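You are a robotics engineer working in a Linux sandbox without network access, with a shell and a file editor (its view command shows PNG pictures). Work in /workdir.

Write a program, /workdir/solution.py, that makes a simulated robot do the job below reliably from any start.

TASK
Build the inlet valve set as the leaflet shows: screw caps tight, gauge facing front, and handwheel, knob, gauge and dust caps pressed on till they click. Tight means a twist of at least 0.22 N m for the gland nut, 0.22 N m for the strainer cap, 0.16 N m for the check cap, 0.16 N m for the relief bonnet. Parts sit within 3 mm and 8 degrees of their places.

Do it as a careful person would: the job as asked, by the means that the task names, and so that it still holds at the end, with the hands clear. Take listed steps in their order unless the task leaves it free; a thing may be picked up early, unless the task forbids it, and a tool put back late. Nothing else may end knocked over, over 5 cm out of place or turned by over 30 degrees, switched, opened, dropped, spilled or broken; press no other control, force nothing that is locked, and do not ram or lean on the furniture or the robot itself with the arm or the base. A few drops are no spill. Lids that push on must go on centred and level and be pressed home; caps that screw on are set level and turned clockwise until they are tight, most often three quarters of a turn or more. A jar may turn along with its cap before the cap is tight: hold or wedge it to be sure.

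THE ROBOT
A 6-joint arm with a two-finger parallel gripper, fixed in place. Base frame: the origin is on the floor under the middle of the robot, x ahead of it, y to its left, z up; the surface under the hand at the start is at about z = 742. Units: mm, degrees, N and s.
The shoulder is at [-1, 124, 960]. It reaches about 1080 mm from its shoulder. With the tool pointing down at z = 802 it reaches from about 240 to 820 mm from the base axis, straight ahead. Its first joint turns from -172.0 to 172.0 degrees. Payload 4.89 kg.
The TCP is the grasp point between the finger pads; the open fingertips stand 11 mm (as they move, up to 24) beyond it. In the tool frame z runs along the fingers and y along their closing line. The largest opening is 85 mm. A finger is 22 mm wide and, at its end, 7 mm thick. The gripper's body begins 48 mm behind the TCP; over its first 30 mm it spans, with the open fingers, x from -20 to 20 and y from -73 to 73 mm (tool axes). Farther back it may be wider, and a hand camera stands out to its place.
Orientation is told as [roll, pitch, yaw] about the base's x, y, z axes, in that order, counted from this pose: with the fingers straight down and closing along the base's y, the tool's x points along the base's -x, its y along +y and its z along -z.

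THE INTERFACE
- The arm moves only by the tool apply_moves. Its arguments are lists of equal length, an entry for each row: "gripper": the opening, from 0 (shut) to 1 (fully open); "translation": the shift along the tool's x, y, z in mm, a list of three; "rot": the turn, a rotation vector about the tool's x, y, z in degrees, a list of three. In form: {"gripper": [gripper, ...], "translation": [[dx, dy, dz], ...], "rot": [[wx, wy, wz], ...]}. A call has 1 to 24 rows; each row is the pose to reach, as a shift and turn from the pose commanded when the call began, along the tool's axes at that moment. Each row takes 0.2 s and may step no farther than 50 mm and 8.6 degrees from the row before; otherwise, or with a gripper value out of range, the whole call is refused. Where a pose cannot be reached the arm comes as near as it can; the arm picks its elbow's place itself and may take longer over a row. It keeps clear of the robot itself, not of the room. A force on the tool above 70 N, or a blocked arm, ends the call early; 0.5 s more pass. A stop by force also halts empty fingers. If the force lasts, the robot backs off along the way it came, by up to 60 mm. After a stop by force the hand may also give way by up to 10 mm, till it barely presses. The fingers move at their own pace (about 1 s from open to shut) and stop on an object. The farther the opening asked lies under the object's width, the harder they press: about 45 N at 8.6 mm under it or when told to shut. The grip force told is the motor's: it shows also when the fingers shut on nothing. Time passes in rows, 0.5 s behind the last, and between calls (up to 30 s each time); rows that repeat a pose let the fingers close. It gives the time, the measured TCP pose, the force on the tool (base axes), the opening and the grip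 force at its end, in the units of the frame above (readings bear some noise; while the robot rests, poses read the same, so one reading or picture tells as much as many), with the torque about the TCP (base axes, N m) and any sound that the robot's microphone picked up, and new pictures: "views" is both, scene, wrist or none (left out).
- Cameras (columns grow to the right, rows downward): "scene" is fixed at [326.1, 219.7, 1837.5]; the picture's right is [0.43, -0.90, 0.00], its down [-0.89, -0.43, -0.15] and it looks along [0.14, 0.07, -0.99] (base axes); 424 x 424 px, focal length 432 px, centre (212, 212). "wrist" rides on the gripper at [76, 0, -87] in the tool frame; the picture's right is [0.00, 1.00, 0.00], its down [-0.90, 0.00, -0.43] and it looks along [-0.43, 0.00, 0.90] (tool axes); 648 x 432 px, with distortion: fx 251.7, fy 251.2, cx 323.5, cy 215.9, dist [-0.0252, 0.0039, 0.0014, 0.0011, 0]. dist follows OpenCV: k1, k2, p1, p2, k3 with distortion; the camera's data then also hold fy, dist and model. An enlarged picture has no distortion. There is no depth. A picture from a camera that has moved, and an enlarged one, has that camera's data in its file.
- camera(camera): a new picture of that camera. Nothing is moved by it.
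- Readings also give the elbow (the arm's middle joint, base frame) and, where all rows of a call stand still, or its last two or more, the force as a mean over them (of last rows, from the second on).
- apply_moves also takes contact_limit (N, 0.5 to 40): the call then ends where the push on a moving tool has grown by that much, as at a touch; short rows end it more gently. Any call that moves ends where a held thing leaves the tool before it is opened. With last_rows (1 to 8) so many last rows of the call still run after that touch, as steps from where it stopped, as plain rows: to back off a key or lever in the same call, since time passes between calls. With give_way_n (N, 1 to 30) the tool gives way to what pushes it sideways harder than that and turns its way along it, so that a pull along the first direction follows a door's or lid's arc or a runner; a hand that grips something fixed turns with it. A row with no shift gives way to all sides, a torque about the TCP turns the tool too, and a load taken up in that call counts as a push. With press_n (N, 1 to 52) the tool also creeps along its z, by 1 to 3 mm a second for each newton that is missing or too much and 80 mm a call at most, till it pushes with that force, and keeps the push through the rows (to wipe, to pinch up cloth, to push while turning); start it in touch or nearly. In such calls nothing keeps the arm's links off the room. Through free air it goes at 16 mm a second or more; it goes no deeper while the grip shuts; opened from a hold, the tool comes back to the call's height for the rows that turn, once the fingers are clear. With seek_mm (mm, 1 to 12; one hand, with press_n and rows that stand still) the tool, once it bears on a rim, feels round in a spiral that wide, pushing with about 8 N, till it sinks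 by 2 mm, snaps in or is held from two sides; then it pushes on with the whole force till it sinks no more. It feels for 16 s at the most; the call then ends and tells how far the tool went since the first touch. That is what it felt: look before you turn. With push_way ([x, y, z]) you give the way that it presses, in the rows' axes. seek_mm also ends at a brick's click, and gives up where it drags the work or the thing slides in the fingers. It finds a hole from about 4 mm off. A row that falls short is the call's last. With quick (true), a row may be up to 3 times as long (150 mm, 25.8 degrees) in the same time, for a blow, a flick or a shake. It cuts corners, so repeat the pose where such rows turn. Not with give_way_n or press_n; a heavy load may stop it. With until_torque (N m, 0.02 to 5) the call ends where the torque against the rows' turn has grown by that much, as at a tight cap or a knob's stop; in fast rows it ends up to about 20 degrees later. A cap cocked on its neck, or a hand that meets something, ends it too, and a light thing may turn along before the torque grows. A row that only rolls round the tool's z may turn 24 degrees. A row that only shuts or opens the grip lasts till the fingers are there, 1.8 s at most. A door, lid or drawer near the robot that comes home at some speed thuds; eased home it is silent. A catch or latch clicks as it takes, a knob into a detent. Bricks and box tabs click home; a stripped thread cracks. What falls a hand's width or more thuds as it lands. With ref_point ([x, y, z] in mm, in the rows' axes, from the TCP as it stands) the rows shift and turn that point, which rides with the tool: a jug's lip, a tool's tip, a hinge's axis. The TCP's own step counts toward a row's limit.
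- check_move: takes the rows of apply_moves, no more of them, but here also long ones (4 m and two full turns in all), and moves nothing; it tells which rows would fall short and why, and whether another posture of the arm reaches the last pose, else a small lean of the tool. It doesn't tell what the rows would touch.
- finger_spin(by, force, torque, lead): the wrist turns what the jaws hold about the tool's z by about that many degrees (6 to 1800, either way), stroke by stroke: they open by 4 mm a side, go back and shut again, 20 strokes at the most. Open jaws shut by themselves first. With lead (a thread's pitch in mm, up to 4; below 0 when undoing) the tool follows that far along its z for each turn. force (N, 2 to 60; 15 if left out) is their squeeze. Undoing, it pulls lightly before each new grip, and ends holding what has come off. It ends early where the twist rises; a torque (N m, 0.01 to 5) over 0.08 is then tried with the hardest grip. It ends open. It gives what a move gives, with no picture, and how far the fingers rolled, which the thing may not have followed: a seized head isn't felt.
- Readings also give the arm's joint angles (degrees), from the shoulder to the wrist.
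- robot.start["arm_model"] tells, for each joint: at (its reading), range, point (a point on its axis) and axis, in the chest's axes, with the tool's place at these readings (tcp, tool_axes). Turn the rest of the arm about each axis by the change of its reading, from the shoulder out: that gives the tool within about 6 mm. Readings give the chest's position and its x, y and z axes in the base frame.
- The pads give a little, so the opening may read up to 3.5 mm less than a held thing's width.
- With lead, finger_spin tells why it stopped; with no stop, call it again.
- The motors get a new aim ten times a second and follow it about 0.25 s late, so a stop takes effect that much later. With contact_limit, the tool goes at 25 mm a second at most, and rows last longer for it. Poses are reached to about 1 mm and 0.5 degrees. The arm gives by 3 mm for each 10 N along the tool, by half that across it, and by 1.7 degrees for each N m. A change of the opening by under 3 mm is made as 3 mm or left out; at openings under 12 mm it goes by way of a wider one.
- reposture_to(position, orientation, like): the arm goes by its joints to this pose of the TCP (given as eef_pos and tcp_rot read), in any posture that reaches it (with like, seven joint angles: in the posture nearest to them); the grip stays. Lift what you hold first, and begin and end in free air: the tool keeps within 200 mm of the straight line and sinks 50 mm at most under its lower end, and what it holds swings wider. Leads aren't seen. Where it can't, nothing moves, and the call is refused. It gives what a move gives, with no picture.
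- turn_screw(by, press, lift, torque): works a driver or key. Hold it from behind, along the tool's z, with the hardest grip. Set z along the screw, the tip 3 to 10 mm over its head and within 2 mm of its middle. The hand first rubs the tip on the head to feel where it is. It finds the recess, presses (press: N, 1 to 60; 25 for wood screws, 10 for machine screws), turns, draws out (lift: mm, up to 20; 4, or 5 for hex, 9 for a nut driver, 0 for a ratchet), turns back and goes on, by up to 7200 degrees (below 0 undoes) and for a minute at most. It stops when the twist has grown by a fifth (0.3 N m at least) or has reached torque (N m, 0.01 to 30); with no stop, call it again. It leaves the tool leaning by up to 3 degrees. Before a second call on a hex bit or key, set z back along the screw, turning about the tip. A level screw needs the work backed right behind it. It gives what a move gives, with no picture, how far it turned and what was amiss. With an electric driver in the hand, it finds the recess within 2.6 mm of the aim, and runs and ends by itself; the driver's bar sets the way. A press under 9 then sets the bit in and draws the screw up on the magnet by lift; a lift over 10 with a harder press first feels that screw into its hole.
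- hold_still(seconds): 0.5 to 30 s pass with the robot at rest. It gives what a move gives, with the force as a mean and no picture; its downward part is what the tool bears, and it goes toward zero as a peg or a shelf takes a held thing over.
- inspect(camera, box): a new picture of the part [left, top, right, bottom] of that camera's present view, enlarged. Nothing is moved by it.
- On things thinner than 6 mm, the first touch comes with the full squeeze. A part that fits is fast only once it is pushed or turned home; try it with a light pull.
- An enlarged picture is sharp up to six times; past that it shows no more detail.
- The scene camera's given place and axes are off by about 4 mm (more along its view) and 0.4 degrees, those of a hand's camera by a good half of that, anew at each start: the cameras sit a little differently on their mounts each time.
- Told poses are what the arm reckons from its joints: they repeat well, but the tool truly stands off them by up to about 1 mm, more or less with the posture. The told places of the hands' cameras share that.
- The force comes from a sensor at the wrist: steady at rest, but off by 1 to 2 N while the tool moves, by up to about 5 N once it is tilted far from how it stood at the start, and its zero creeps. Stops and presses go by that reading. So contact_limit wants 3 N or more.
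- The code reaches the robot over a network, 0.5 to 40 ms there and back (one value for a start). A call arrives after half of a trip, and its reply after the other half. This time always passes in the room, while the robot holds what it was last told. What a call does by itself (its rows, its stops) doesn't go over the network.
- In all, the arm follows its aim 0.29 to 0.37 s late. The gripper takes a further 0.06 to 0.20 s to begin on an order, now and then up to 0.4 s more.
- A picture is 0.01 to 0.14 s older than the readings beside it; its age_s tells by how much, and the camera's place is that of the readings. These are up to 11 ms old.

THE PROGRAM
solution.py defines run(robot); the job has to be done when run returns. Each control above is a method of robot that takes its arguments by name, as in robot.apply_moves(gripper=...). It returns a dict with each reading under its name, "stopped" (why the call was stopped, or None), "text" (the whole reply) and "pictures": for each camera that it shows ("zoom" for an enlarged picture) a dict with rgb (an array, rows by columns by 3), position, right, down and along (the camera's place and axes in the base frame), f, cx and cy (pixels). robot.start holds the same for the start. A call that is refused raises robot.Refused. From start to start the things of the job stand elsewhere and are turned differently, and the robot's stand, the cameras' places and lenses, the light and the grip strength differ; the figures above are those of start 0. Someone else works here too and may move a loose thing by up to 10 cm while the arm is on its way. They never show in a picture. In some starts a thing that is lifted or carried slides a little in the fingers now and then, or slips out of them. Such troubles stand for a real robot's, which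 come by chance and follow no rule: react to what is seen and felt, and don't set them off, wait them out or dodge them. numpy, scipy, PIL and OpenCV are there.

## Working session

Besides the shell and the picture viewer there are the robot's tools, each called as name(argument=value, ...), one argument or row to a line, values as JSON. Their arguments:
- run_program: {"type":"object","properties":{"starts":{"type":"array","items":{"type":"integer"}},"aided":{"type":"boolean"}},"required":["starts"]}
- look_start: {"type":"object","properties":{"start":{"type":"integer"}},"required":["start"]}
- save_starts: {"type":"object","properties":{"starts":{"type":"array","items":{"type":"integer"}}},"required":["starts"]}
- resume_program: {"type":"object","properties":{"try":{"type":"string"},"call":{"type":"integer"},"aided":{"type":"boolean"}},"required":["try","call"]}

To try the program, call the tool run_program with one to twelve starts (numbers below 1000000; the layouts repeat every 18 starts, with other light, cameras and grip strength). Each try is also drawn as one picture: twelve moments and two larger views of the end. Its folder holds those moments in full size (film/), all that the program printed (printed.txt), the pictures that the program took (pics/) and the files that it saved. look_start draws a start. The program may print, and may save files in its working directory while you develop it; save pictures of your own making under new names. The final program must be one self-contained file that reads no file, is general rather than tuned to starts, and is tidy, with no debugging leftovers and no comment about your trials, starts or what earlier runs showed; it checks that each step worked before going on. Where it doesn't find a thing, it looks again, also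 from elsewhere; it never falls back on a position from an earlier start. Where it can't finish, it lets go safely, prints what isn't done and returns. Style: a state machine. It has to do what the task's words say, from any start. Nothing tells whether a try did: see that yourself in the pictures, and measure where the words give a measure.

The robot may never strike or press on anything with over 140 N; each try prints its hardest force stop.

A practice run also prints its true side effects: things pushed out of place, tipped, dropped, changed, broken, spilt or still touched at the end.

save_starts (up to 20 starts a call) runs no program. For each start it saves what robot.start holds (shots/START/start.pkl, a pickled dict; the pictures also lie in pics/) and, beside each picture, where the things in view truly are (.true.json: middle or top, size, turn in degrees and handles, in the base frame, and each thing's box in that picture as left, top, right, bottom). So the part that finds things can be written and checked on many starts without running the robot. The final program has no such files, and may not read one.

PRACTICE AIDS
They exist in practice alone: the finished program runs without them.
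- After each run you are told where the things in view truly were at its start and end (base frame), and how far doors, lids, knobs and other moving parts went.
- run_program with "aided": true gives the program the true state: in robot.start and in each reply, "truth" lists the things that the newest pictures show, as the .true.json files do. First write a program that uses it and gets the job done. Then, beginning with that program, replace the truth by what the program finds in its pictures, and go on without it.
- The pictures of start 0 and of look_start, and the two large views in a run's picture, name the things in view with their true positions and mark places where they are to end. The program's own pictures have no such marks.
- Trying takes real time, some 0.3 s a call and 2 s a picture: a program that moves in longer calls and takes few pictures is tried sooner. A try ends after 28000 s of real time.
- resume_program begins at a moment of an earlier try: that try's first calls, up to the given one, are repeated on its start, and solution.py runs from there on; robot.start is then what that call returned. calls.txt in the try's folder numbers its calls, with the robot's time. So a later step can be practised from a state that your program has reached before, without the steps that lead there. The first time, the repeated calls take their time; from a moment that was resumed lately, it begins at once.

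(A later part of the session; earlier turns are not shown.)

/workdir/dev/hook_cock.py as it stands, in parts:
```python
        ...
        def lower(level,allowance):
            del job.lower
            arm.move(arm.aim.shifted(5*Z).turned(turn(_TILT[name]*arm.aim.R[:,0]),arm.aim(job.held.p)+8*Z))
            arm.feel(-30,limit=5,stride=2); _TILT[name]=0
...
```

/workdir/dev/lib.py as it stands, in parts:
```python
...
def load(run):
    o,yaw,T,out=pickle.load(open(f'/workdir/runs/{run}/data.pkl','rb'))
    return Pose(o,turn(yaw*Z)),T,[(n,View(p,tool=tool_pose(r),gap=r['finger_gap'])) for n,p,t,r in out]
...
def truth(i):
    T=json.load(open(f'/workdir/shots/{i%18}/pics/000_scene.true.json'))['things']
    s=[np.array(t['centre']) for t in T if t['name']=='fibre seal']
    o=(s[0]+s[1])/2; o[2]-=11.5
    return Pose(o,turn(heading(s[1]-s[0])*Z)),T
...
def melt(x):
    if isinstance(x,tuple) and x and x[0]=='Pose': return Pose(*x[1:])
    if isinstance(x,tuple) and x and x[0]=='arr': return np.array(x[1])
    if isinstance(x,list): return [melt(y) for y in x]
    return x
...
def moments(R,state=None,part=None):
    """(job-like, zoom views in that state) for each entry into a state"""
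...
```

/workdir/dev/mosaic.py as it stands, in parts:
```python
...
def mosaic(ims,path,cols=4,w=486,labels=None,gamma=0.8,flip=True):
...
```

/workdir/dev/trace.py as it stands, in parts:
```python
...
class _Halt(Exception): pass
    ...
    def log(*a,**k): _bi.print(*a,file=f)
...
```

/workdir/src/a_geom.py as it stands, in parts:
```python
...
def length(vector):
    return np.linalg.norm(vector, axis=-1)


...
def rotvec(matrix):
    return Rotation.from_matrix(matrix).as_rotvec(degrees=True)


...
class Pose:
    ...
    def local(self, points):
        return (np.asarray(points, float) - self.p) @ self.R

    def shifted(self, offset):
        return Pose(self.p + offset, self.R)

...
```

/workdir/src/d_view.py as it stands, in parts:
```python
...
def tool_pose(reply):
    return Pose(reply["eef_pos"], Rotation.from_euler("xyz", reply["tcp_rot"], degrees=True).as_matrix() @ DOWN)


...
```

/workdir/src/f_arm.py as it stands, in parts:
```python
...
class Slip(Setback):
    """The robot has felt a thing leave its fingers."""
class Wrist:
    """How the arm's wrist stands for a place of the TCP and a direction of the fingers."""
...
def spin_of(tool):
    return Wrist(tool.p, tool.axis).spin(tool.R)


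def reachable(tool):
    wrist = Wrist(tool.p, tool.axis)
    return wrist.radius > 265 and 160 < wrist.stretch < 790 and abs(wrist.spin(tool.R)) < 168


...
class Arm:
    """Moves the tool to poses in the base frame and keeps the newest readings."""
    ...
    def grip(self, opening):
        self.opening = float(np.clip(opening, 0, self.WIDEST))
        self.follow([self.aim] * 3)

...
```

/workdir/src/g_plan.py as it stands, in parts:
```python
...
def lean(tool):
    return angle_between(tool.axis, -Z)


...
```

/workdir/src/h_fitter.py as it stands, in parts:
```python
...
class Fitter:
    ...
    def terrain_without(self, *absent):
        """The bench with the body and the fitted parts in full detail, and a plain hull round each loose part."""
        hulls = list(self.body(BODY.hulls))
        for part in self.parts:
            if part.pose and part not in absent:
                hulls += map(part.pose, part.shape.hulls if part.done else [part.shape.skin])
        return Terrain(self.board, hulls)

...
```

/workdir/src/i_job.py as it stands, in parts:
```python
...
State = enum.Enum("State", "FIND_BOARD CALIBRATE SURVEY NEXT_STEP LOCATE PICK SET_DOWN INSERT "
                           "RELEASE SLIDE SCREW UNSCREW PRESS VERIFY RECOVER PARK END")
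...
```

```bash
cd /workdir && cat > dev/hook_drop.py <<'E'
import os as _os
_S={}
def _HOOK(job,st):
    arm=job.arm; part=job.part
    if not _S:
        k=int(abs(job.robot.start['pictures']['scene']['position'][0])*10+abs(job.robot.start['eef_pos'][1])*10); rng=np.random.default_rng(k)
        _S['todo']={job.parts[i].name:rng.choice(['site','lane','near']) for i in rng.choice(19,6,replace=False)}; log('EXP',_S)
        _S['un']=k%3==0
        old=job.carry_to_body
        def carry(goal):
            mode=_S['todo'].pop(job.part.name,None)
            if not mode: return old(goal)
            old(goal.shifted(-{'site':0,'near':25,'lane':85}[mode]*job.board.R[:,1]))
            o=arm.opening; arm.grip(arm.gap+8); arm.grip(o); raise Slip('EXP dropped at '+mode)
        job.carry_to_body=carry
    if st is State.NEXT_STEP and part.name=='check cap' and _S['un']: _S['un']=False; return State.UNSCREW
    if st is State.RECOVER and part.setbacks>4: print('EXP GIVE UP',part.name); raise _Halt
E
./build hook=dev/hook_drop.py
```

```text
(no output)
```

run_program(
  starts=[0,1,3,6,7,9],
  aided=true,
)

```text
start 0: the program ran to its end; ended at 821 s after 491 calls; force stops 0; side effects: none; picture: runs/018_start0/film.png
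truly, at the start (base frame, mm): seat bush middle [219.0, 510.0, 750.0], turned 3.0 degrees; tap spindle middle [367.0, 259.0, 751.0], turned 106.0 degrees; strainer basket middle [570.0, 296.0, 771.0], turned -130.0 degrees; fibre seal middle [449.0, 363.0, 766.0], turned -56.0 degrees; fibre seal middle [561.0, 197.0, 766.0], turned -56.0 degrees; check poppet middle [415.0, 508.0, 771.0], turned -102.0 degrees; check spring middle [637.0, 530.0, 768.0], turned -78.0 degrees; relief piston middle [615.0, -91.0, 750.0], turned 83.0 degrees; relief spring middle [529.0, 145.0, 771.0], turned -175.0 degrees; spring collar middle [744.0, 194.0, 767.0], turned -56.0 degrees; gland nut middle [379.0, 392.0, 768.0], turned -17.0 degrees; tap handwheel middle [436.0, 650.0, 761.0], turned -56.0 degrees; strainer cap middle [476.0, 592.0, 773.0], turned -56.0 degrees; check cap middle [518.0, 257.0, 773.0], turned -55.0 degrees; relief bonnet middle [571.0, -65.0, 760.0], turned 126.0 degrees; test knob middle [698.0, -6.0, 762.0], turned -56.0 degrees
truly, at the end (base frame, mm): seat bush middle [559.0, 475.0, 810.0], turned 4.0 degrees; tap spindle middle [559.0, 476.0, 836.0], turned -21.0 degrees; strainer basket middle [597.0, 421.0, 819.0], turned -146.0 degrees; fibre seal middle [598.0, 422.0, 823.0], turned -56.0 degrees; fibre seal middle [707.0, 257.0, 823.0], turned -55.0 degrees; check poppet middle [634.0, 367.0, 819.0], turned -102.0 degrees; check spring middle [634.0, 367.0, 826.0], turned -50.0 degrees; relief piston middle [671.0, 312.0, 828.0], turned -116.0 degrees; relief spring middle [672.0, 311.0, 828.0], turned -176.0 degrees; spring collar middle [671.0, 312.0, 849.0], turned -100.0 degrees; gland nut middle [517.0, 456.0, 775.0], turned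 -110.0 degrees; tap handwheel middle [437.0, 650.0, 761.0], turned -56.0 degrees; strainer cap middle [476.0, 592.0, 773.0], turned -56.0 degrees; check cap middle [518.0, 257.0, 773.0], turned -55.0 degrees; relief bonnet middle [571.0, -65.0, 760.0], turned 126.0 degrees; test knob middle [699.0, -6.0, 762.0], turned -56.0 degrees
strainer basket, INSERT: EXP dropped at site
spring collar, INSERT: EXP dropped at lane
gland nut, INSERT: EXP dropped at near
gland nut, SCREW: the fingers didn't close on the part as expected
gland nut, PICK: the part has moved
gland nut, SCREW: the fingers didn't close on the part as expected
gland nut, PICK: the part has moved
EXP GIVE UP gland nut

start 1: the program ran to its end; ended at 436 s after 268 calls; force stops 0; side effects: none; picture: runs/018_start1/film.png
truly, at the start (base frame, mm): seat bush middle [492.0, 191.0, 753.0], turned -60.0 degrees; tap spindle middle [451.0, 299.0, 771.0], turned 68.0 degrees; strainer basket middle [463.0, 362.0, 762.0], turned -48.0 degrees; fibre seal middle [505.0, 282.0, 757.0], turned -53.0 degrees; fibre seal middle [624.0, 122.0, 757.0], turned -53.0 degrees; check poppet middle [458.0, 254.0, 762.0], turned -116.0 degrees; check spring middle [654.0, 473.0, 759.0], turned -77.0 degrees; relief piston middle [593.0, 158.0, 771.0], turned -129.0 degrees; relief spring middle [553.0, 124.0, 762.0], turned -80.0 degrees; spring collar middle [807.0, 127.0, 758.0], turned -53.0 degrees; gland nut middle [319.0, 465.0, 759.0], turned -95.0 degrees; tap handwheel middle [478.0, 568.0, 752.0], turned -53.0 degrees; strainer cap middle [520.0, 512.0, 764.0], turned -53.0 degrees; check cap middle [539.0, 219.0, 764.0], turned -130.0 degrees; relief bonnet middle [596.0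, -139.0, 751.0], turned -70.0 degrees; test knob middle [771.0, -74.0, 753.0], turned -53.0 degrees
truly, at the end (base frame, mm): seat bush middle [610.0, 401.0, 801.0], turned -53.0 degrees; tap spindle middle [451.0, 299.0, 771.0], turned 68.0 degrees; strainer basket middle [612.0, 321.0, 760.0], turned -54.0 degrees; fibre seal middle [505.0, 282.0, 757.0], turned -53.0 degrees; fibre seal middle [624.0, 122.0, 757.0], turned -53.0 degrees; check poppet middle [458.0, 254.0, 762.0], turned -116.0 degrees; check spring middle [654.0, 473.0, 759.0], turned -77.0 degrees; relief piston middle [593.0, 158.0, 771.0], turned -129.0 degrees; relief spring middle [553.0, 124.0, 762.0], turned -80.0 degrees; spring collar middle [807.0, 127.0, 758.0], turned -53.0 degrees; gland nut middle [319.0, 465.0, 759.0], turned -95.0 degrees; tap handwheel middle [478.0, 568.0, 752.0], turned -53.0 degrees; strainer cap middle [520.0, 512.0, 764.0], turned -53.0 degrees; check cap middle [539.0, 219.0, 764.0], turned -130.0 degrees; relief bonnet middle [596.0, -139.0, 751.0], turned -70.0 degrees; test knob middle [771.0, -74.0, 753.0], turned -53.0 degrees
strainer basket, INSERT: EXP dropped at near
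strainer basket, PICK: no hold brings the part any further
strainer basket, PICK: no hold brings the part any further
strainer basket, PICK: no hold brings the part any further
strainer basket, PICK: no hold brings the part any further
EXP GIVE UP strainer basket

start 3: the program ran to its end; ended at 576 s after 366 calls; force stops 0; side effects: vs spindle is still touched; picture: runs/018_start3/film.png
truly, at the start (base frame, mm): seat bush middle [315.0, 571.0, 739.0], turned -70.0 degrees; tap spindle middle [398.0, 381.0, 740.0], turned -71.0 degrees; strainer basket middle [767.0, 465.0, 760.0], turned 133.0 degrees; fibre seal middle [545.0, 395.0, 755.0], turned -54.0 degrees; fibre seal middle [663.0, 233.0, 755.0], turned -54.0 degrees; check poppet middle [499.0, 359.0, 760.0], turned 123.0 degrees; check spring middle [708.0, 559.0, 757.0], turned 99.0 degrees; relief piston middle [800.0, 176.0, 769.0], turned 61.0 degrees; relief spring middle [847.0, 135.0, 760.0], turned 95.0 degrees; spring collar middle [846.0, 237.0, 756.0], turned -54.0 degrees; gland nut middle [372.0, 478.0, 746.0], turned -70.0 degrees; tap handwheel middle [521.0, 681.0, 750.0], turned -54.0 degrees; strainer cap middle [563.0, 625.0, 762.0], turned -54.0 degrees; check cap middle [604.0, 314.0, 763.0], turned -54.0 degrees; relief bonnet middle [745.0, 219.0, 761.0], turned 22.0 degrees; test knob middle [807.0, 36.0, 751.0], turned -54.0 degrees
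truly, at the end (base frame, mm): seat bush middle [651.0, 513.0, 799.0], turned -57.0 degrees; tap spindle middle [397.0, 383.0, 750.0], turned -70.0 degrees; strainer basket middle [690.0, 458.0, 808.0], turned 127.0 degrees; fibre seal middle [545.0, 395.0, 755.0], turned -54.0 degrees; fibre seal middle [663.0, 233.0, 755.0], turned -54.0 degrees; check poppet middle [729.0, 406.0, 808.0], turned 122.0 degrees; check spring middle [708.0, 559.0, 757.0], turned 99.0 degrees; relief piston middle [768.0, 352.0, 817.0], turned 62.0 degrees; relief spring middle [847.0, 135.0, 760.0], turned 95.0 degrees; spring collar middle [846.0, 237.0, 756.0], turned -54.0 degrees; gland nut middle [372.0, 478.0, 746.0], turned -70.0 degrees; tap handwheel middle [521.0, 681.0, 750.0], turned -54.0 degrees; strainer cap middle [563.0, 625.0, 762.0], turned -54.0 degrees; check cap middle [604.0, 314.0, 763.0], turned -54.0 degrees; relief bonnet middle [745.0, 219.0, 761.0], turned 22.0 degrees; test knob middle [807.0, 36.0, 751.0], turned -54.0 degrees
tap spindle, INSERT: row 14 steps farther than a row can; nothing moved
tap spindle, INSERT: row 14 steps farther than a row can; nothing moved
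tap spindle, INSERT: row 14 steps farther than a row can; nothing moved
tap spindle, INSERT: row 14 steps farther than a row can; nothing moved
tap spindle, INSERT: row 17 steps farther than a row can; nothing moved
EXP GIVE UP tap spindle

start 6: the program ran to its end; ended at 809 s after 504 calls; force stops 0; side effects: none; picture: runs/018_start6/film.png
truly, at the start (base frame, mm): seat bush middle [244.0, 425.0, 758.0], turned -113.0 degrees; tap spindle middle [210.0, 456.0, 776.0], turned -160.0 degrees; strainer basket middle [451.0, 609.0, 767.0], turned 10.0 degrees; fibre seal middle [279.0, 465.0, 762.0], turned -38.0 degrees; fibre seal middle [436.0, 341.0, 762.0], turned -38.0 degrees; check poppet middle [99.0, 543.0, 767.0], turned 74.0 degrees; check spring middle [491.0, 600.0, 764.0], turned -61.0 degrees; relief piston middle [429.0, 228.0, 764.0], turned 170.0 degrees; relief spring middle [380.0, 270.0, 755.0], turned -8.0 degrees; spring collar middle [611.0, 393.0, 763.0], turned -38.0 degrees; gland nut middle [77.0, 640.0, 765.0], turned 66.0 degrees; tap handwheel middle [181.0, 735.0, 757.0], turned -38.0 degrees; strainer cap middle [235.0, 691.0, 769.0], turned -38.0 degrees; check cap middle [308.0, 419.0, 770.0], turned -133.0 degrees; relief bonnet middle [691.0, 261.0, 768.0], turned -5.0 degrees; test knob middle [642.0, 176.0, 758.0], turned -118.0 degrees
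truly, at the end (base frame, mm): tap spindle middle [351.0, 607.0, 832.0], turned -161.0 degrees; strainer basket middle [402.0, 565.0, 815.0], turned 22.0 degrees; fibre seal middle [402.0, 566.0, 819.0], turned -83.0 degrees; fibre seal middle [557.0, 442.0, 819.0], turned -38.0 degrees; check poppet middle [455.0, 524.0, 815.0], turned 19.0 degrees; check spring middle [490.0, 583.0, 757.0], turned -25.0 degrees; relief piston middle [506.0, 483.0, 824.0], turned 170.0 degrees; relief spring middle [502.0, 530.0, 763.0], turned -116.0 degrees; spring collar middle [611.0, 393.0, 763.0], turned -38.0 degrees; gland nut middle [77.0, 640.0, 765.0], turned 66.0 degrees; tap handwheel middle [181.0, 735.0, 757.0], turned -38.0 degrees; strainer cap middle [235.0, 691.0, 769.0], turned -38.0 degrees; check cap middle [308.0, 419.0, 770.0], turned -133.0 degrees; relief bonnet middle [691.0, 261.0, 768.0], turned -5.0 degrees; test knob middle [642.0, 176.0, 758.0], turned -118.0 degrees; pressure gauge middle [721.0, 306.0, 793.0], turned -38.0 degrees
strainer basket, PICK: the part has moved
check spring, INSERT: EXP dropped at site
relief spring, INSERT: EXP dropped at site
relief spring, PICK: no hold brings the part any further
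relief spring, PICK: no hold brings the part any further
relief spring, PICK: no hold brings the part any further
relief spring, PICK: no hold brings the part any further
EXP GIVE UP relief spring

start 7: the program ran to its end; ended at 1283 s after 720 calls; force stops 0; side effects: none; picture: runs/018_start7/film.png
truly, at the start (base frame, mm): seat bush middle [101.0, 478.0, 765.0], turned 44.0 degrees; tap spindle middle [90.0, 632.0, 783.0], turned -60.0 degrees; strainer basket middle [333.0, 409.0, 774.0], turned -131.0 degrees; fibre seal middle [260.0, 406.0, 768.0], turned -40.0 degrees; fibre seal middle [413.0, 276.0, 768.0], turned -40.0 degrees; check poppet middle [172.0, 350.0, 762.0], turned 159.0 degrees; relief piston middle [420.0, 329.0, 783.0], turned 132.0 degrees; relief spring middle [467.0, 189.0, 773.0], turned -161.0 degrees; spring collar middle [590.0, 323.0, 770.0], turned -40.0 degrees; gland nut middle [156.0, 531.0, 771.0], turned -159.0 degrees; tap handwheel middle [171.0, 679.0, 764.0], turned -40.0 degrees; strainer cap middle [231.0, 612.0, 775.0], turned -82.0 degrees; check cap middle [321.0, 345.0, 776.0], turned 125.0 degrees; relief bonnet middle [602.0, 265.0, 774.0], turned 68.0 degrees; test knob middle [599.0, 118.0, 765.0], turned -40.0 degrees; pressure gauge middle [696.0, 232.0, 799.0], turned -40.0 degrees
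truly, at the end (base frame, mm): tap spindle middle [336.0, 545.0, 839.0], turned -60.0 degrees; fibre seal middle [537.0, 374.0, 825.0], turned -40.0 degrees; check spring middle [437.0, 460.0, 829.0], turned 138.0 degrees; relief piston middle [488.0, 417.0, 831.0], turned 153.0 degrees; relief spring middle [487.0, 417.0, 831.0], turned -176.0 degrees; spring collar middle [488.0, 417.0, 852.0], turned -85.0 degrees; gland nut middle [336.0, 545.0, 823.0], turned -171.0 degrees; tap handwheel middle [171.0, 679.0, 764.0], turned -40.0 degrees; strainer cap middle [387.0, 502.0, 827.0], turned -88.0 degrees; check cap middle [369.0, 375.0, 775.0], turned 140.0 degrees; relief bonnet middle [602.0, 265.0, 774.0], turned 68.0 degrees; test knob middle [599.0, 118.0, 765.0], turned -40.0 degrees; pressure gauge middle [696.0, 232.0, 799.0], turned -40.0 degrees; dust cap middle [144.0, 618.0, 766.0], turned 115.0 degrees; dust cap middle [534.0, 176.0, 766.0], turned 53.0 degrees; valve kit board middle [398.0, 413.0, 760.0], turned -40.0 degrees
seat bush, INSERT: EXP dropped at near
seat bush, SET_DOWN: row 21 steps farther than a row can; nothing moved
seat bush, SURVEY: a pose is out of reach
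relief piston, INSERT: EXP dropped at lane
check cap, INSERT: EXP dropped at lane
check cap, SURVEY: a pose is out of reach
check cap, SET_DOWN: row 15 steps farther than a row can; nothing moved
check cap, SET_DOWN: row 15 steps farther than a row can; nothing moved
check cap, SURVEY: a pose is out of reach
EXP GIVE UP check cap

start 9: the program ran to its end; ended at 1087 s after 659 calls; force stops 0; side effects: none; picture: runs/018_start9/film.png
truly, at the start (base frame, mm): seat bush middle [410.0, 366.0, 759.0], turned -10.0 degrees; tap spindle middle [369.0, 401.0, 777.0], turned 128.0 degrees; strainer basket middle [759.0, 366.0, 768.0], turned 89.0 degrees; fibre seal middle [498.0, 335.0, 762.0], turned -54.0 degrees; fibre seal middle [614.0, 172.0, 762.0], turned -54.0 degrees; check poppet middle [475.0, 508.0, 768.0], turned -70.0 degrees; check spring middle [613.0, 276.0, 765.0], turned -144.0 degrees; relief piston middle [747.0, 113.0, 777.0], turned -62.0 degrees; relief spring middle [646.0, 232.0, 767.0], turned -70.0 degrees; spring collar middle [798.0, 174.0, 764.0], turned -54.0 degrees; gland nut middle [414.0, 508.0, 765.0], turned -60.0 degrees; tap handwheel middle [458.0, 627.0, 758.0], turned -176.0 degrees; strainer cap middle [518.0, 564.0, 769.0], turned -54.0 degrees; check cap middle [556.0, 254.0, 770.0], turned -54.0 degrees; relief bonnet middle [662.0, 18.0, 768.0], turned 47.0 degrees; test knob middle [757.0, -27.0, 759.0], turned -54.0 degrees
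truly, at the end (base frame, mm): 
check poppet, INSERT: EXP dropped at lane
relief spring, INSERT: EXP dropped at lane
strainer cap, INSERT: EXP dropped at site
strainer cap, SURVEY: the part is nowhere in sight
strainer cap, SURVEY: the part is nowhere in sight
strainer cap, SURVEY: the part is nowhere in sight
strainer cap, LOCATE: the part isn't where it was last seen
EXP GIVE UP strainer cap
```

```bash
cd /workdir && ./py - <<'E'
from dev.lib import *
ims=[]
for r,nm,st in((0,'gland nut','VERIFY'),(1,'strainer basket','LOCATE'),(6,'relief spring','LOCATE'),(9,'strainer cap','VERIFY')):
    R=Run('018_start%d'%r)
    j=list(moments(R,st,nm))[0]; ims+=[v.rgb for v in j.get()]
    T=[t for l in R.log for t in l[3].get('truth') or [] if t['name']==nm]
    print(nm,j.body.local(T[-1]['centre']),T[-1]['tilt'])
mosaic(ims,'/workdir/pics/m.png',4,380)
E
./tr 018_start0 "dropped at near" "GIVE" 200 | grep -vE "^ #|measure" | head -50; ./tr 018_start6 "check spring INSERT: EXP" "== LOCATE relief spring" 200 | grep -vE "^ #|measure" | head -30;  ./tr 018_start6 "check spring, INSERT: EXP" "== LOCATE relief spring" 200 | grep -vE "^ #|measure" | head -30
```

```text
gland nut [-139.21  -46.53   21.3 ] 175
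strainer basket [-67.23 -45.88  14.53] 91
relief spring [33.95 34.94 12.64] 90
strainer cap [-97.94 120.47   9.33] 161
gland nut INSERT: EXP dropped at near
== RECOVER gland nut #455 t=751 
== VERIFY gland nut #457 t=755 
 presence 0.76 459 461 -130.8 0.2 51. ax-0.8 -0.1 89.2
 presence 0.81 459 461 -130.9 -0.8 48.5 ax-2.6 2. 86.7
 presence 0.72 459 461 -129.4 -2.8 56.4 ax-4.3 4.4 83.8
 presence 0.60 459 461 -135.3 -3.6 60.8 ax 5.2 4.7 83. 
 presence 0.54 459 461 -136.5 1. 67.7 ax10.7 -3.5 78.8
 presence 0.57 459 461 -134.8 1.2 69.3 ax 7.9 -4.4 81. 
 presence 0.53 459 461 -133.1 1.1 74. ax 4.7 -3.5 84.1
 presence 0.52 459 461 -132.4 1. 76.8 ax 5.6 -3.1 83.6
 presence 0.49 459 461 -131.3 1.2 80.8 ax 6.4 -1.5 83.5
 presence 0.46 459 461 -129.3 0.4 84.5 ax 1.6 2.9 86.7
 presence 0.36 459 461 -129.4 0.1 93. ax-4.8 0.7 85.1
 presence 0.33 459 461 -128.2 1.3 100.2 ax-5.5 -4. 83.2
 presence 0.32 459 461 -128.8 2.3 104.9 ax-1.8 -5.6 84.1
 presence 0.31 459 461 -129.5 -0. 106.8 ax 0.2 -2. 88. 
== SCREW gland nut #461 t=760 -130.8 0.2 51. ax-0.8 -0.1 89.2
gland nut SCREW: the fingers didnt close on the part as expected
== RECOVER gland nut #465 t=772 -130.8 0.2 51. ax-0.8 -0.1 89.2
== VERIFY gland nut #467 t=777 -130.8 0.2 51. ax-0.8 -0.1 89.2
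 presence 0.77 469 471 -132.4 -0. 50.7 ax 0.5 0.5 89.3
 presence 0.78 469 471 -132.7 -0.9 48.3 ax 3.3 4.7 84.3
 presence 0.70 469 471 -128. -0.1 58. ax-3.2 1.6 86.4
 presence 0.68 469 471 -127.3 0.2 62.4 ax-7.4 0.4 82.6
 presence 0.68 469 471 -127. 0.4 65.5 ax-9.1 0.1 80.9
 presence 0.68 469 471 -128.4 1. 68.8 ax-6.1 -2.9 83.2
 presence 0.65 469 471 -130.2 0.9 74.2 ax-3.6 -5.7 83.3
 presence 0.64 469 471 -131.2 0.6 77. ax-2.7 -4.2 85. 
 presence 0.58 469 471 -128.7 0.8 84. ax-9.9 -0.2 80.1
 presence 0.55 469 471 -131.2 0.6 89. ax-1.6 1. 88.1
 presence 0.50 469 471 -131.9 0.2 93.8 ax 0.7 4. 86. 
 presence 0.51 469 471 -132.4 0.7 98.8 ax 0.5 4. 85.9
 presence 0.49 469 471 -132.1 0.8 101.8 ax 0.5 4.5 85.5
 presence 0.47 469 471 -133.1 0.7 104.6 ax 3.2 2.6 85.9
== PICK gland nut #471 t=782 -132.4 -0. 50.7 ax 0.5 0.5 89.3
 fit pick 473 d 0.6 -0.91 -0.02 rot 0. 0. 0. 0.26
 mark 0.75
gland nut PICK: the part has moved
== RECOVER gland nut #473 t=787 -132.4 -0. 50.7 ax 0.5 0.5 89.3
== VERIFY gland nut #475 t=791 -132.4 -0. 50.7 ax 0.5 0.5 89.3
 presence 0.77 477 479 -131.9 -0.6 51. ax-0.1 0.8 89.2
 presence 0.78 477 479 -131.9 -0.4 49.9 ax-0.2 1.5 88.5
 presence 0.77 477 479 -131.8 -0.6 50.8 ax-0.3 1.1 88.9
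 presence 0.53 477 479 -130.8 4. 60.7 ax 0. -7. 83.
 presence 0.56 477 479 -132.1 4. 67.5 ax 0.6 -10.7 79.3
 presence 0.57 477 479 -132.3 3.5 69.3 ax 1.2 -10.4 79.6
 presence 0.53 477 479 -132.1 2.4 73.1 ax 1.1 -9. 80.9
 presence 0.50 477 479 -132.1 0.8 77.4 ax 0.8 -7.6 82.3
 presence 0.50 477 479 -133.2 -0.1 81.4 ax 2.5 -8.6 81.1
check spring INSERT: EXP dropped at site
== RECOVER check spring #290 t=459 
== VERIFY check spring #292 t=463 
 presence 0.82 294 296 0. 0.1 58.1 ax 0. 0. 90.
 presence 1.00 294 296 5.2 -1.1 57.4 ax-7.5 -0.5 82.4
 presence 0.92 294 296 5. -1.1 60.5 ax-2.5 0.7 87.4
 presence 0.66 294 296 6.2 -2.2 70.4 ax-15.2 5.6 73.8
 presence 0.43 294 296 -2.9 0.2 72.5 ax 4.6 0.1 85.4
 presence 0.43 294 296 0.8 3.5 76.8 ax 2.2 -8. 81.7
 presence 0.30 294 296 0.4 3.5 82.5 ax 3.4 -5.2 83.8
== PICK check spring #296 t=468 5.2 -1.1 57.4 ax-7.5 -0.5 82.4
 fit pick 298 d 0.16 0.24 0.01 rot 0. 0. 0. 0.16
 mark 1.11
== INSERT check spring #302 t=480 
== RELEASE check spring #309 t=499 
== VERIFY check spring #311 t=503 0.6 -3. 51.6 ax-0.1 0.2 89.8
 presence 0.82 313 315 0.1 0.1 58. ax-0. -0. 90.
 presence 0.91 313 315 2. -2.8 57.3 ax-1.6 5.8 84. 
 presence 0.89 313 315 5.6 -1.3 61.4 ax-2. 0.7 87.8
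 presence 0.66 313 315 6. -2.4 69.5 ax-14.5 6.4 74.1
 presence 0.43 313 315 -2.6 1.8 72.7 ax 3.7 -2.6 85.5
 presence 0.39 313 315 1.6 3.6 76.9 ax-0.7 -7.4 82.5
 presence 0.32 313 315 1.2 3.3 80.7 ax 1.1 -5.6 84.2
== NEXT_STEP check spring #315 t=508 0.1 0.1 58. ax-0. -0. 90.
== VERIFY relief piston #315 t=508 66.5 0.2 48.3 ax 0. -0. 90.
 presence 1.76 317 319 66.5 0.8 47.8 ax-0. -0.1 89.9
 presence 1.76 317 319 66.5 0.9 47.5 ax 0.1 -0.2 89.7
 presence 1.75 317 319 66.5 0.9 47.7 ax 0. -0.2 89.8
 presence 1.75 317 319 66.5 0.8 47.8 ax-0. -0.2 89.8
 presence 1.38 317 319 66.2 0.2 56.1 ax 0.9 0.8 88.8
```

View /workdir/pics/m.png

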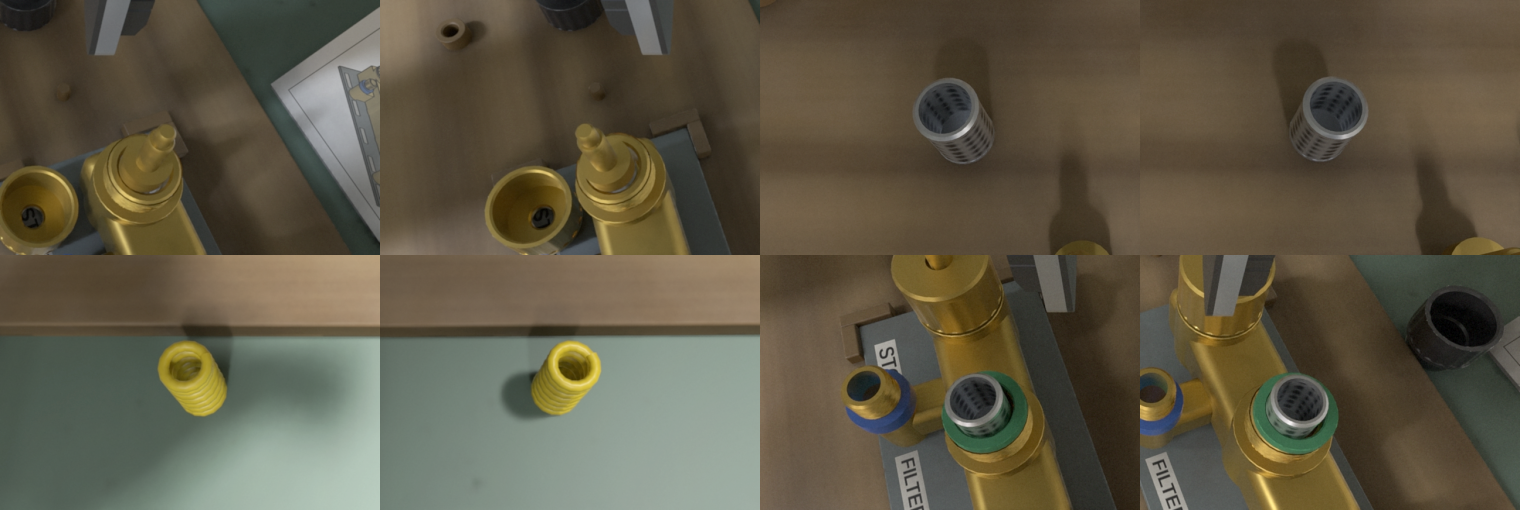

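```bash
cd /workdir && grep -B3 "SURVEY: a pose" runs/018_start7/trace.txt | cut -c1-330; ./py - <<'E'
from dev.lib import *
def arm_of(R,j):
    s=[n for n in R.notes if n[0]=='state' and n[1]==j.n and n[2]==j.state][0][4]
    a=Arm.__new__(Arm)
    for k,v in s['arm'].items(): setattr(a,k,melt(v))
    return a
for r,st,nm in((3,'INSERT','tap spindle'),(7,'SET_DOWN','seat bush'),(7,'SET_DOWN','check cap')):
    R=Run('018_start%d'%r); j=list(moments(R,st,nm))[0]; j.arm=arm_of(R,j); j.terrain=j.terrain_without()
    class Stop(Exception): pass
    def follow(poses,**k):
        prev=j.arm.aim
        for i,p in enumerate(poses):
            w=Wrist(p.p,p.axis); d=length(rotvec(p.R@prev.R.T))
            if i%5==0 or d>8.6: print(i,np.round(j.board.local(p.p)),'lean %.0f r %.0f st %.0f spin %.0f step %.0f %.1f'%(lean(p),w.radius,w.stretch,spin_of(p),length(p.p-prev.p),d),reachable(p))
            prev=p
        raise Stop
    j.arm.follow=follow; print(r,nm)
    try: getattr(j,st.lower())()
    except Stop: pass
E
```

```text
   # 126 apply  [270.1, -218.1, 330.3] 49.7 F [-0.1, -0.1, 0.2] Tz 0.0 gap 0.0 39.3 
   # 133 apply  [-9.2, -227.8, 330.2] 49.5 F [0.1, -0.5, 0.3] Tz -0.02 gap 0.0 40.1 
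   # 140 apply  [-50.0, -226.2, 330.0] 50.4 F [-0.1, -0.6, -0.6] Tz 0.0 gap 0.0 39.4 {'out of reach, approached as far as the arm can': "row 3 (row 3: the arm would meet the robot's body; short by 8.0 mm and 0.0 degrees)"}
seat bush, SURVEY: a pose is out of reach
--
   # 583 apply  [279.5, -221.0, 329.6] 49.8 F [-0.6, 0.1, 0.2] Tz 0.0 gap 0.0 39.7 
   # 590 apply  [0.0, -229.4, 330.3] 49.4 F [0.2, -0.6, 0.2] Tz 0.0 gap 0.0 39.8 
   # 597 apply  [-45.5, -228.1, 330.3] 50.2 F [-0.3, -0.5, -0.3] Tz 0.01 gap 0.0 39.5 {'out of reach, approached as far as the arm can': "row 3 (row 3: the arm would meet the robot's body; short by 3.0 mm and 0.0 degrees)"}
check cap, SURVEY: a pose is out of reach
--
   # 706 apply  [288.8, -219.7, 330.1] 50.0 F [-1.0, -0.5, 0.1] Tz 0.0 gap 0.0 35.3 
   # 713 apply  [9.1, -228.5, 330.0] 49.5 F [-0.5, -0.7, 0.0] Tz 0.02 gap 0.0 35.5 
   # 720 apply  [-50.2, -226.3, 329.8] 50.3 F [-0.9, -0.6, 0.3] Tz 0.02 gap 0.0 35.4 {'out of reach, approached as far as the arm can': "row 4 (row 4: the arm would meet the robot's body; short by 14.0 mm and 0.0 degrees)"}
check cap, SURVEY: a pose is out of reach
3 tap spindle
0 [-176. -129.   28.] lean 42 r 348 st 260 spin -3 step 5 0.0 True
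5 [-158.  -80.   45.] lean 39 r 410 st 302 spin 10 step 11 7.2 True
10 [-138.  -27.   46.] lean 43 r 515 st 399 spin 25 step 11 8.1 True
13 [-126.    5.   59.] lean 49 r 589 st 475 spin 34 step 11 8.8 True
14 [-122.   16.   59.] lean 52 r 614 st 504 spin 37 step 11 8.9 True
15 [-118.   27.   60.] lean 54 r 640 st 533 spin 40 step 12 9.1 True
16 [-114.   38.   65.] lean 57 r 665 st 565 spin 43 step 12 9.1 True
17 [-110.   48.   76.] lean 60 r 690 st 597 spin 46 step 16 9.2 True
20 [-109.  101.  101.] lean 60 r 743 st 652 spin 49 step 28 0.0 True
7 seat bush
0 [-148.   28.   41.] lean 25 r 399 st 285 spin 5 step 4 0.5 True
5 [-165.   12.   45.] lean 32 r 398 st 286 spin -16 step 5 6.7 True
10 [-183.   -4.   45.] lean 41 r 413 st 300 spin -39 step 5 6.9 True
15 [-201.  -21.   46.] lean 52 r 438 st 324 spin -61 step 5 7.4 True
20 [-219.  -37.   37.] lean 63 r 469 st 354 spin -84 step 5 8.8 True
7 check cap
0 [-0. 42. 44.] lean 45 r 310 st 213 spin -17 step 4 0.1 True
5 [ 8. 39. 48.] lean 41 r 348 st 247 spin -29 step 3 6.6 True
10 [18. 36. 50.] lean 46 r 413 st 303 spin -43 step 2 7.3 True
14 [25. 33. 49.] lean 54 r 471 st 353 spin -53 step 2 8.8 True
15 [27. 33. 48.] lean 57 r 486 st 367 spin -56 step 2 9.4 True
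16 [29. 32. 48.] lean 59 r 500 st 383 spin -58 step 2 10.0 True
17 [31. 32. 48.] lean 62 r 513 st 399 spin -61 step 2 10.7 True
18 [32. 31. 47.] lean 65 r 526 st 417 spin -64 step 2 11.0 True
20 [32. 31. 34.] lean 65 r 526 st 418 spin -64 step 4 0.0 True
```

```bash
cd /workdir && ./py - <<'E'
from dev.lib import *
import os
R=Run('018_start7')
for n in(133,140,597,720):
    r=R.by[n][3]; t=tool_pose(r); w=Wrist(t.p,t.axis); print(t.p,r['joint angles'],r['elbow'],w.radius,w.stretch)
j=list(moments(R,'SURVEY'))[0]; print(j.board.p,j.board.R[:,0],j.board.local(Wrist.SHOULDER))
A=[]
for d in glob.glob('runs/01[1-8]*'):
    try: R=Run(os.path.basename(d))
    except Exception: continue
    for l in R.log:
        if l[1]=='apply_moves':
            t=tool_pose(l[3]); w=Wrist(t.p,t.axis); A.append([w.radius,w.stretch,lean(t),*t.p,*l[3]['joint angles'],any('out of reach' in k for k in l[3])])
A=np.array(A); print(A[np.argsort(A[:,0])[:14]].round()); print(A[np.argsort(A[:,7])[:8]].round())
print(pickle.load(open('shots/0/start.pkl','rb'))['arm_model'])
for i in range(18):
    B,T=truth(i); print(i,np.round(B.local(Wrist.SHOULDER))[:2],end=' ')
E
```

```text
[ 282.   291.7 1087.9] [31.4, -20.6, 0.0, 114.7, 94.0, 90.2, -18.1] [-71.2, -72.1, 1357.9] 367.03924139420263 441.91438097458234
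[ 251.9  319.3 1087.7] [37.9, -19.8, 0.0, 114.2, 94.5, 89.9, -12.5] [-58.0, -83.1, 1360.1] 372.04875444587816 444.5538051354908
[ 254.1  314.9 1088. ] [37.0, -20.2, 0.0, 114.4, 94.3, 89.9, -13.2] [-60.9, -83.0, 1359.1] 369.4367995502564 443.25509060769247
[ 251.7  319.3 1087.5] [38.1, -19.7, 0.0, 114.2, 94.5, 90.2, -12.3] [-57.2, -82.9, 1360.1] 372.5553505791602 444.73755343747354
[336.08 341.27 757.67] [ 0.76 -0.65  0.  ] [  10.01 -438.84  202.33]
[[273. 147.  44. 457. -25. 845. -53.   4.   0. 160. 171.  46. -80.   1.]
 [273. 148.  44. 457. -25. 850. -53.   2.   0. 160. 169.  46. -80.   0.]
 [274. 148.  44. 456. -24. 845. -53.   4.   0. 160. 170.  47. -80.   1.]
 [274. 149.  44. 456. -24. 850. -53.   2.   0. 159. 168.  47. -80.   0.]
 [275. 186.  47. 500. -90. 785. -38.  48.   0. 154. 247.  75. -15.   0.]
 [275. 186.  47. 500. -90. 785. -38.  48.   0. 154. 247.  75. -15.   0.]
 [275. 175.  47. 501. -90. 817. -38.  38.   0. 156. 238.  75. -15.   0.]
 [275. 174.  47. 501. -90. 824. -38.  36.   0. 156. 236.  75. -15.   0.]
 [275. 175.  47. 501. -90. 818. -38.  38.   0. 156. 238.  75. -15.   0.]
 [275. 183.  46. 500. -90. 794. -38.  45.   0. 155. 244.  75. -15.   0.]
 [276. 149.  44. 459. -23. 846. -52.   4.   0. 159. 171.  46. -79.   0.]
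 [276. 148.  44. 459. -23. 841. -52.   6.   0. 160. 173.  46. -79.   1.]
 [276. 148.  44. 460. -24. 842. -52.   6.   0. 160. 173.  46. -79.   1.]
 [276. 150.  44. 460. -23. 847. -52.   4.   0. 159. 171.  46. -79.   0.]]
[[ 364.  440.    0.  288.  284. 1088.   30.  -21.    0.  115.   94.   90.  -20.    0.]
 [ 365.  441.    0.  296.  279. 1088.   28.  -21.    0.  115.   94.   90.  -21.    0.]
 [ 367.  442.    0.  282.  292. 1088.   31.  -21.    0.  115.   94.   90.  -18.    0.]
 [ 369.  447.    0.  254.  314. 1093.   37.  -20.    0.  114.   94.   90.  -13.    0.]
 [ 369.  443.    0.  254.  315. 1088.   37.  -20.    0.  114.   94.   90.  -13.    1.]
 [ 371.  448.    0.  252.  319. 1092.   38.  -20.    0.  114.   94.   90.  -13.    0.]
 [ 372.  445.    0.  252.  319. 1088.   38.  -20.    0.  114.   94.   90.  -12.    1.]
 [ 373.  445.    0.  252.  319. 1088.   38.  -20.    0.  114.   94.   90.  -12.    1.]]
{'at': [26.21, -13.73, 0.0, 106.5, 92.69, 90.03, 26.27], 'range': [[-170.0, 170.0], [-95.0, 112.0], [0.0, 0.0], [2.0, 164.0], [-66.0, 273.0], [-170.0, 170.0], [-175.0, 175.0]], 'point': [[60.0, 0.0, 0.0], [-1.0, 123.8, 0.0], [-1.0, 123.8, 0.0], [-33.6, -38.3, 412.8], [317.7, 134.7, 393.9], [261.6, 248.6, 393.9], [351.2, 292.7, 293.8]], 'axis': [[0.0, 0.0, 1.0], [-0.4417, 0.8971, 0.0], [0.0, 0.0, 0.0], [-0.4417, 0.8971, 0.0], [0.4417, -0.8971, 0.0], [-0.8971, -0.4417, 0.0012], [-0.0008, -0.001, -1.0]], 'slides': [False, False, False, False, False, False, False], 'tcp': [351.1, 292.5, 151.8], 'tool_axes': [[-1.0, 0.0009, 0.0008], [0.0009, 1.0, -0.001], [-0.0008, -0.001, -1.0]]}
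0 [ -17. -525.] 1 [-139. -525.] 2 [ -31. -417.] 3 [ -66. -625.] 4 [ -69. -611.] 5 [-115. -501.] 6 [  16. -501.] 7 [  10. -439.] 8 [  -7. -440.] 9 [ -81. -551.] 10 [-158. -572.] 11 [-125. -468.] 12 [ -85. -522.] 13 [ -87. -459.] 14 [-155. -582.] 15 [ -10. -528.] 16 [ -69. -578.] 17 [ -79. -558.] 
```

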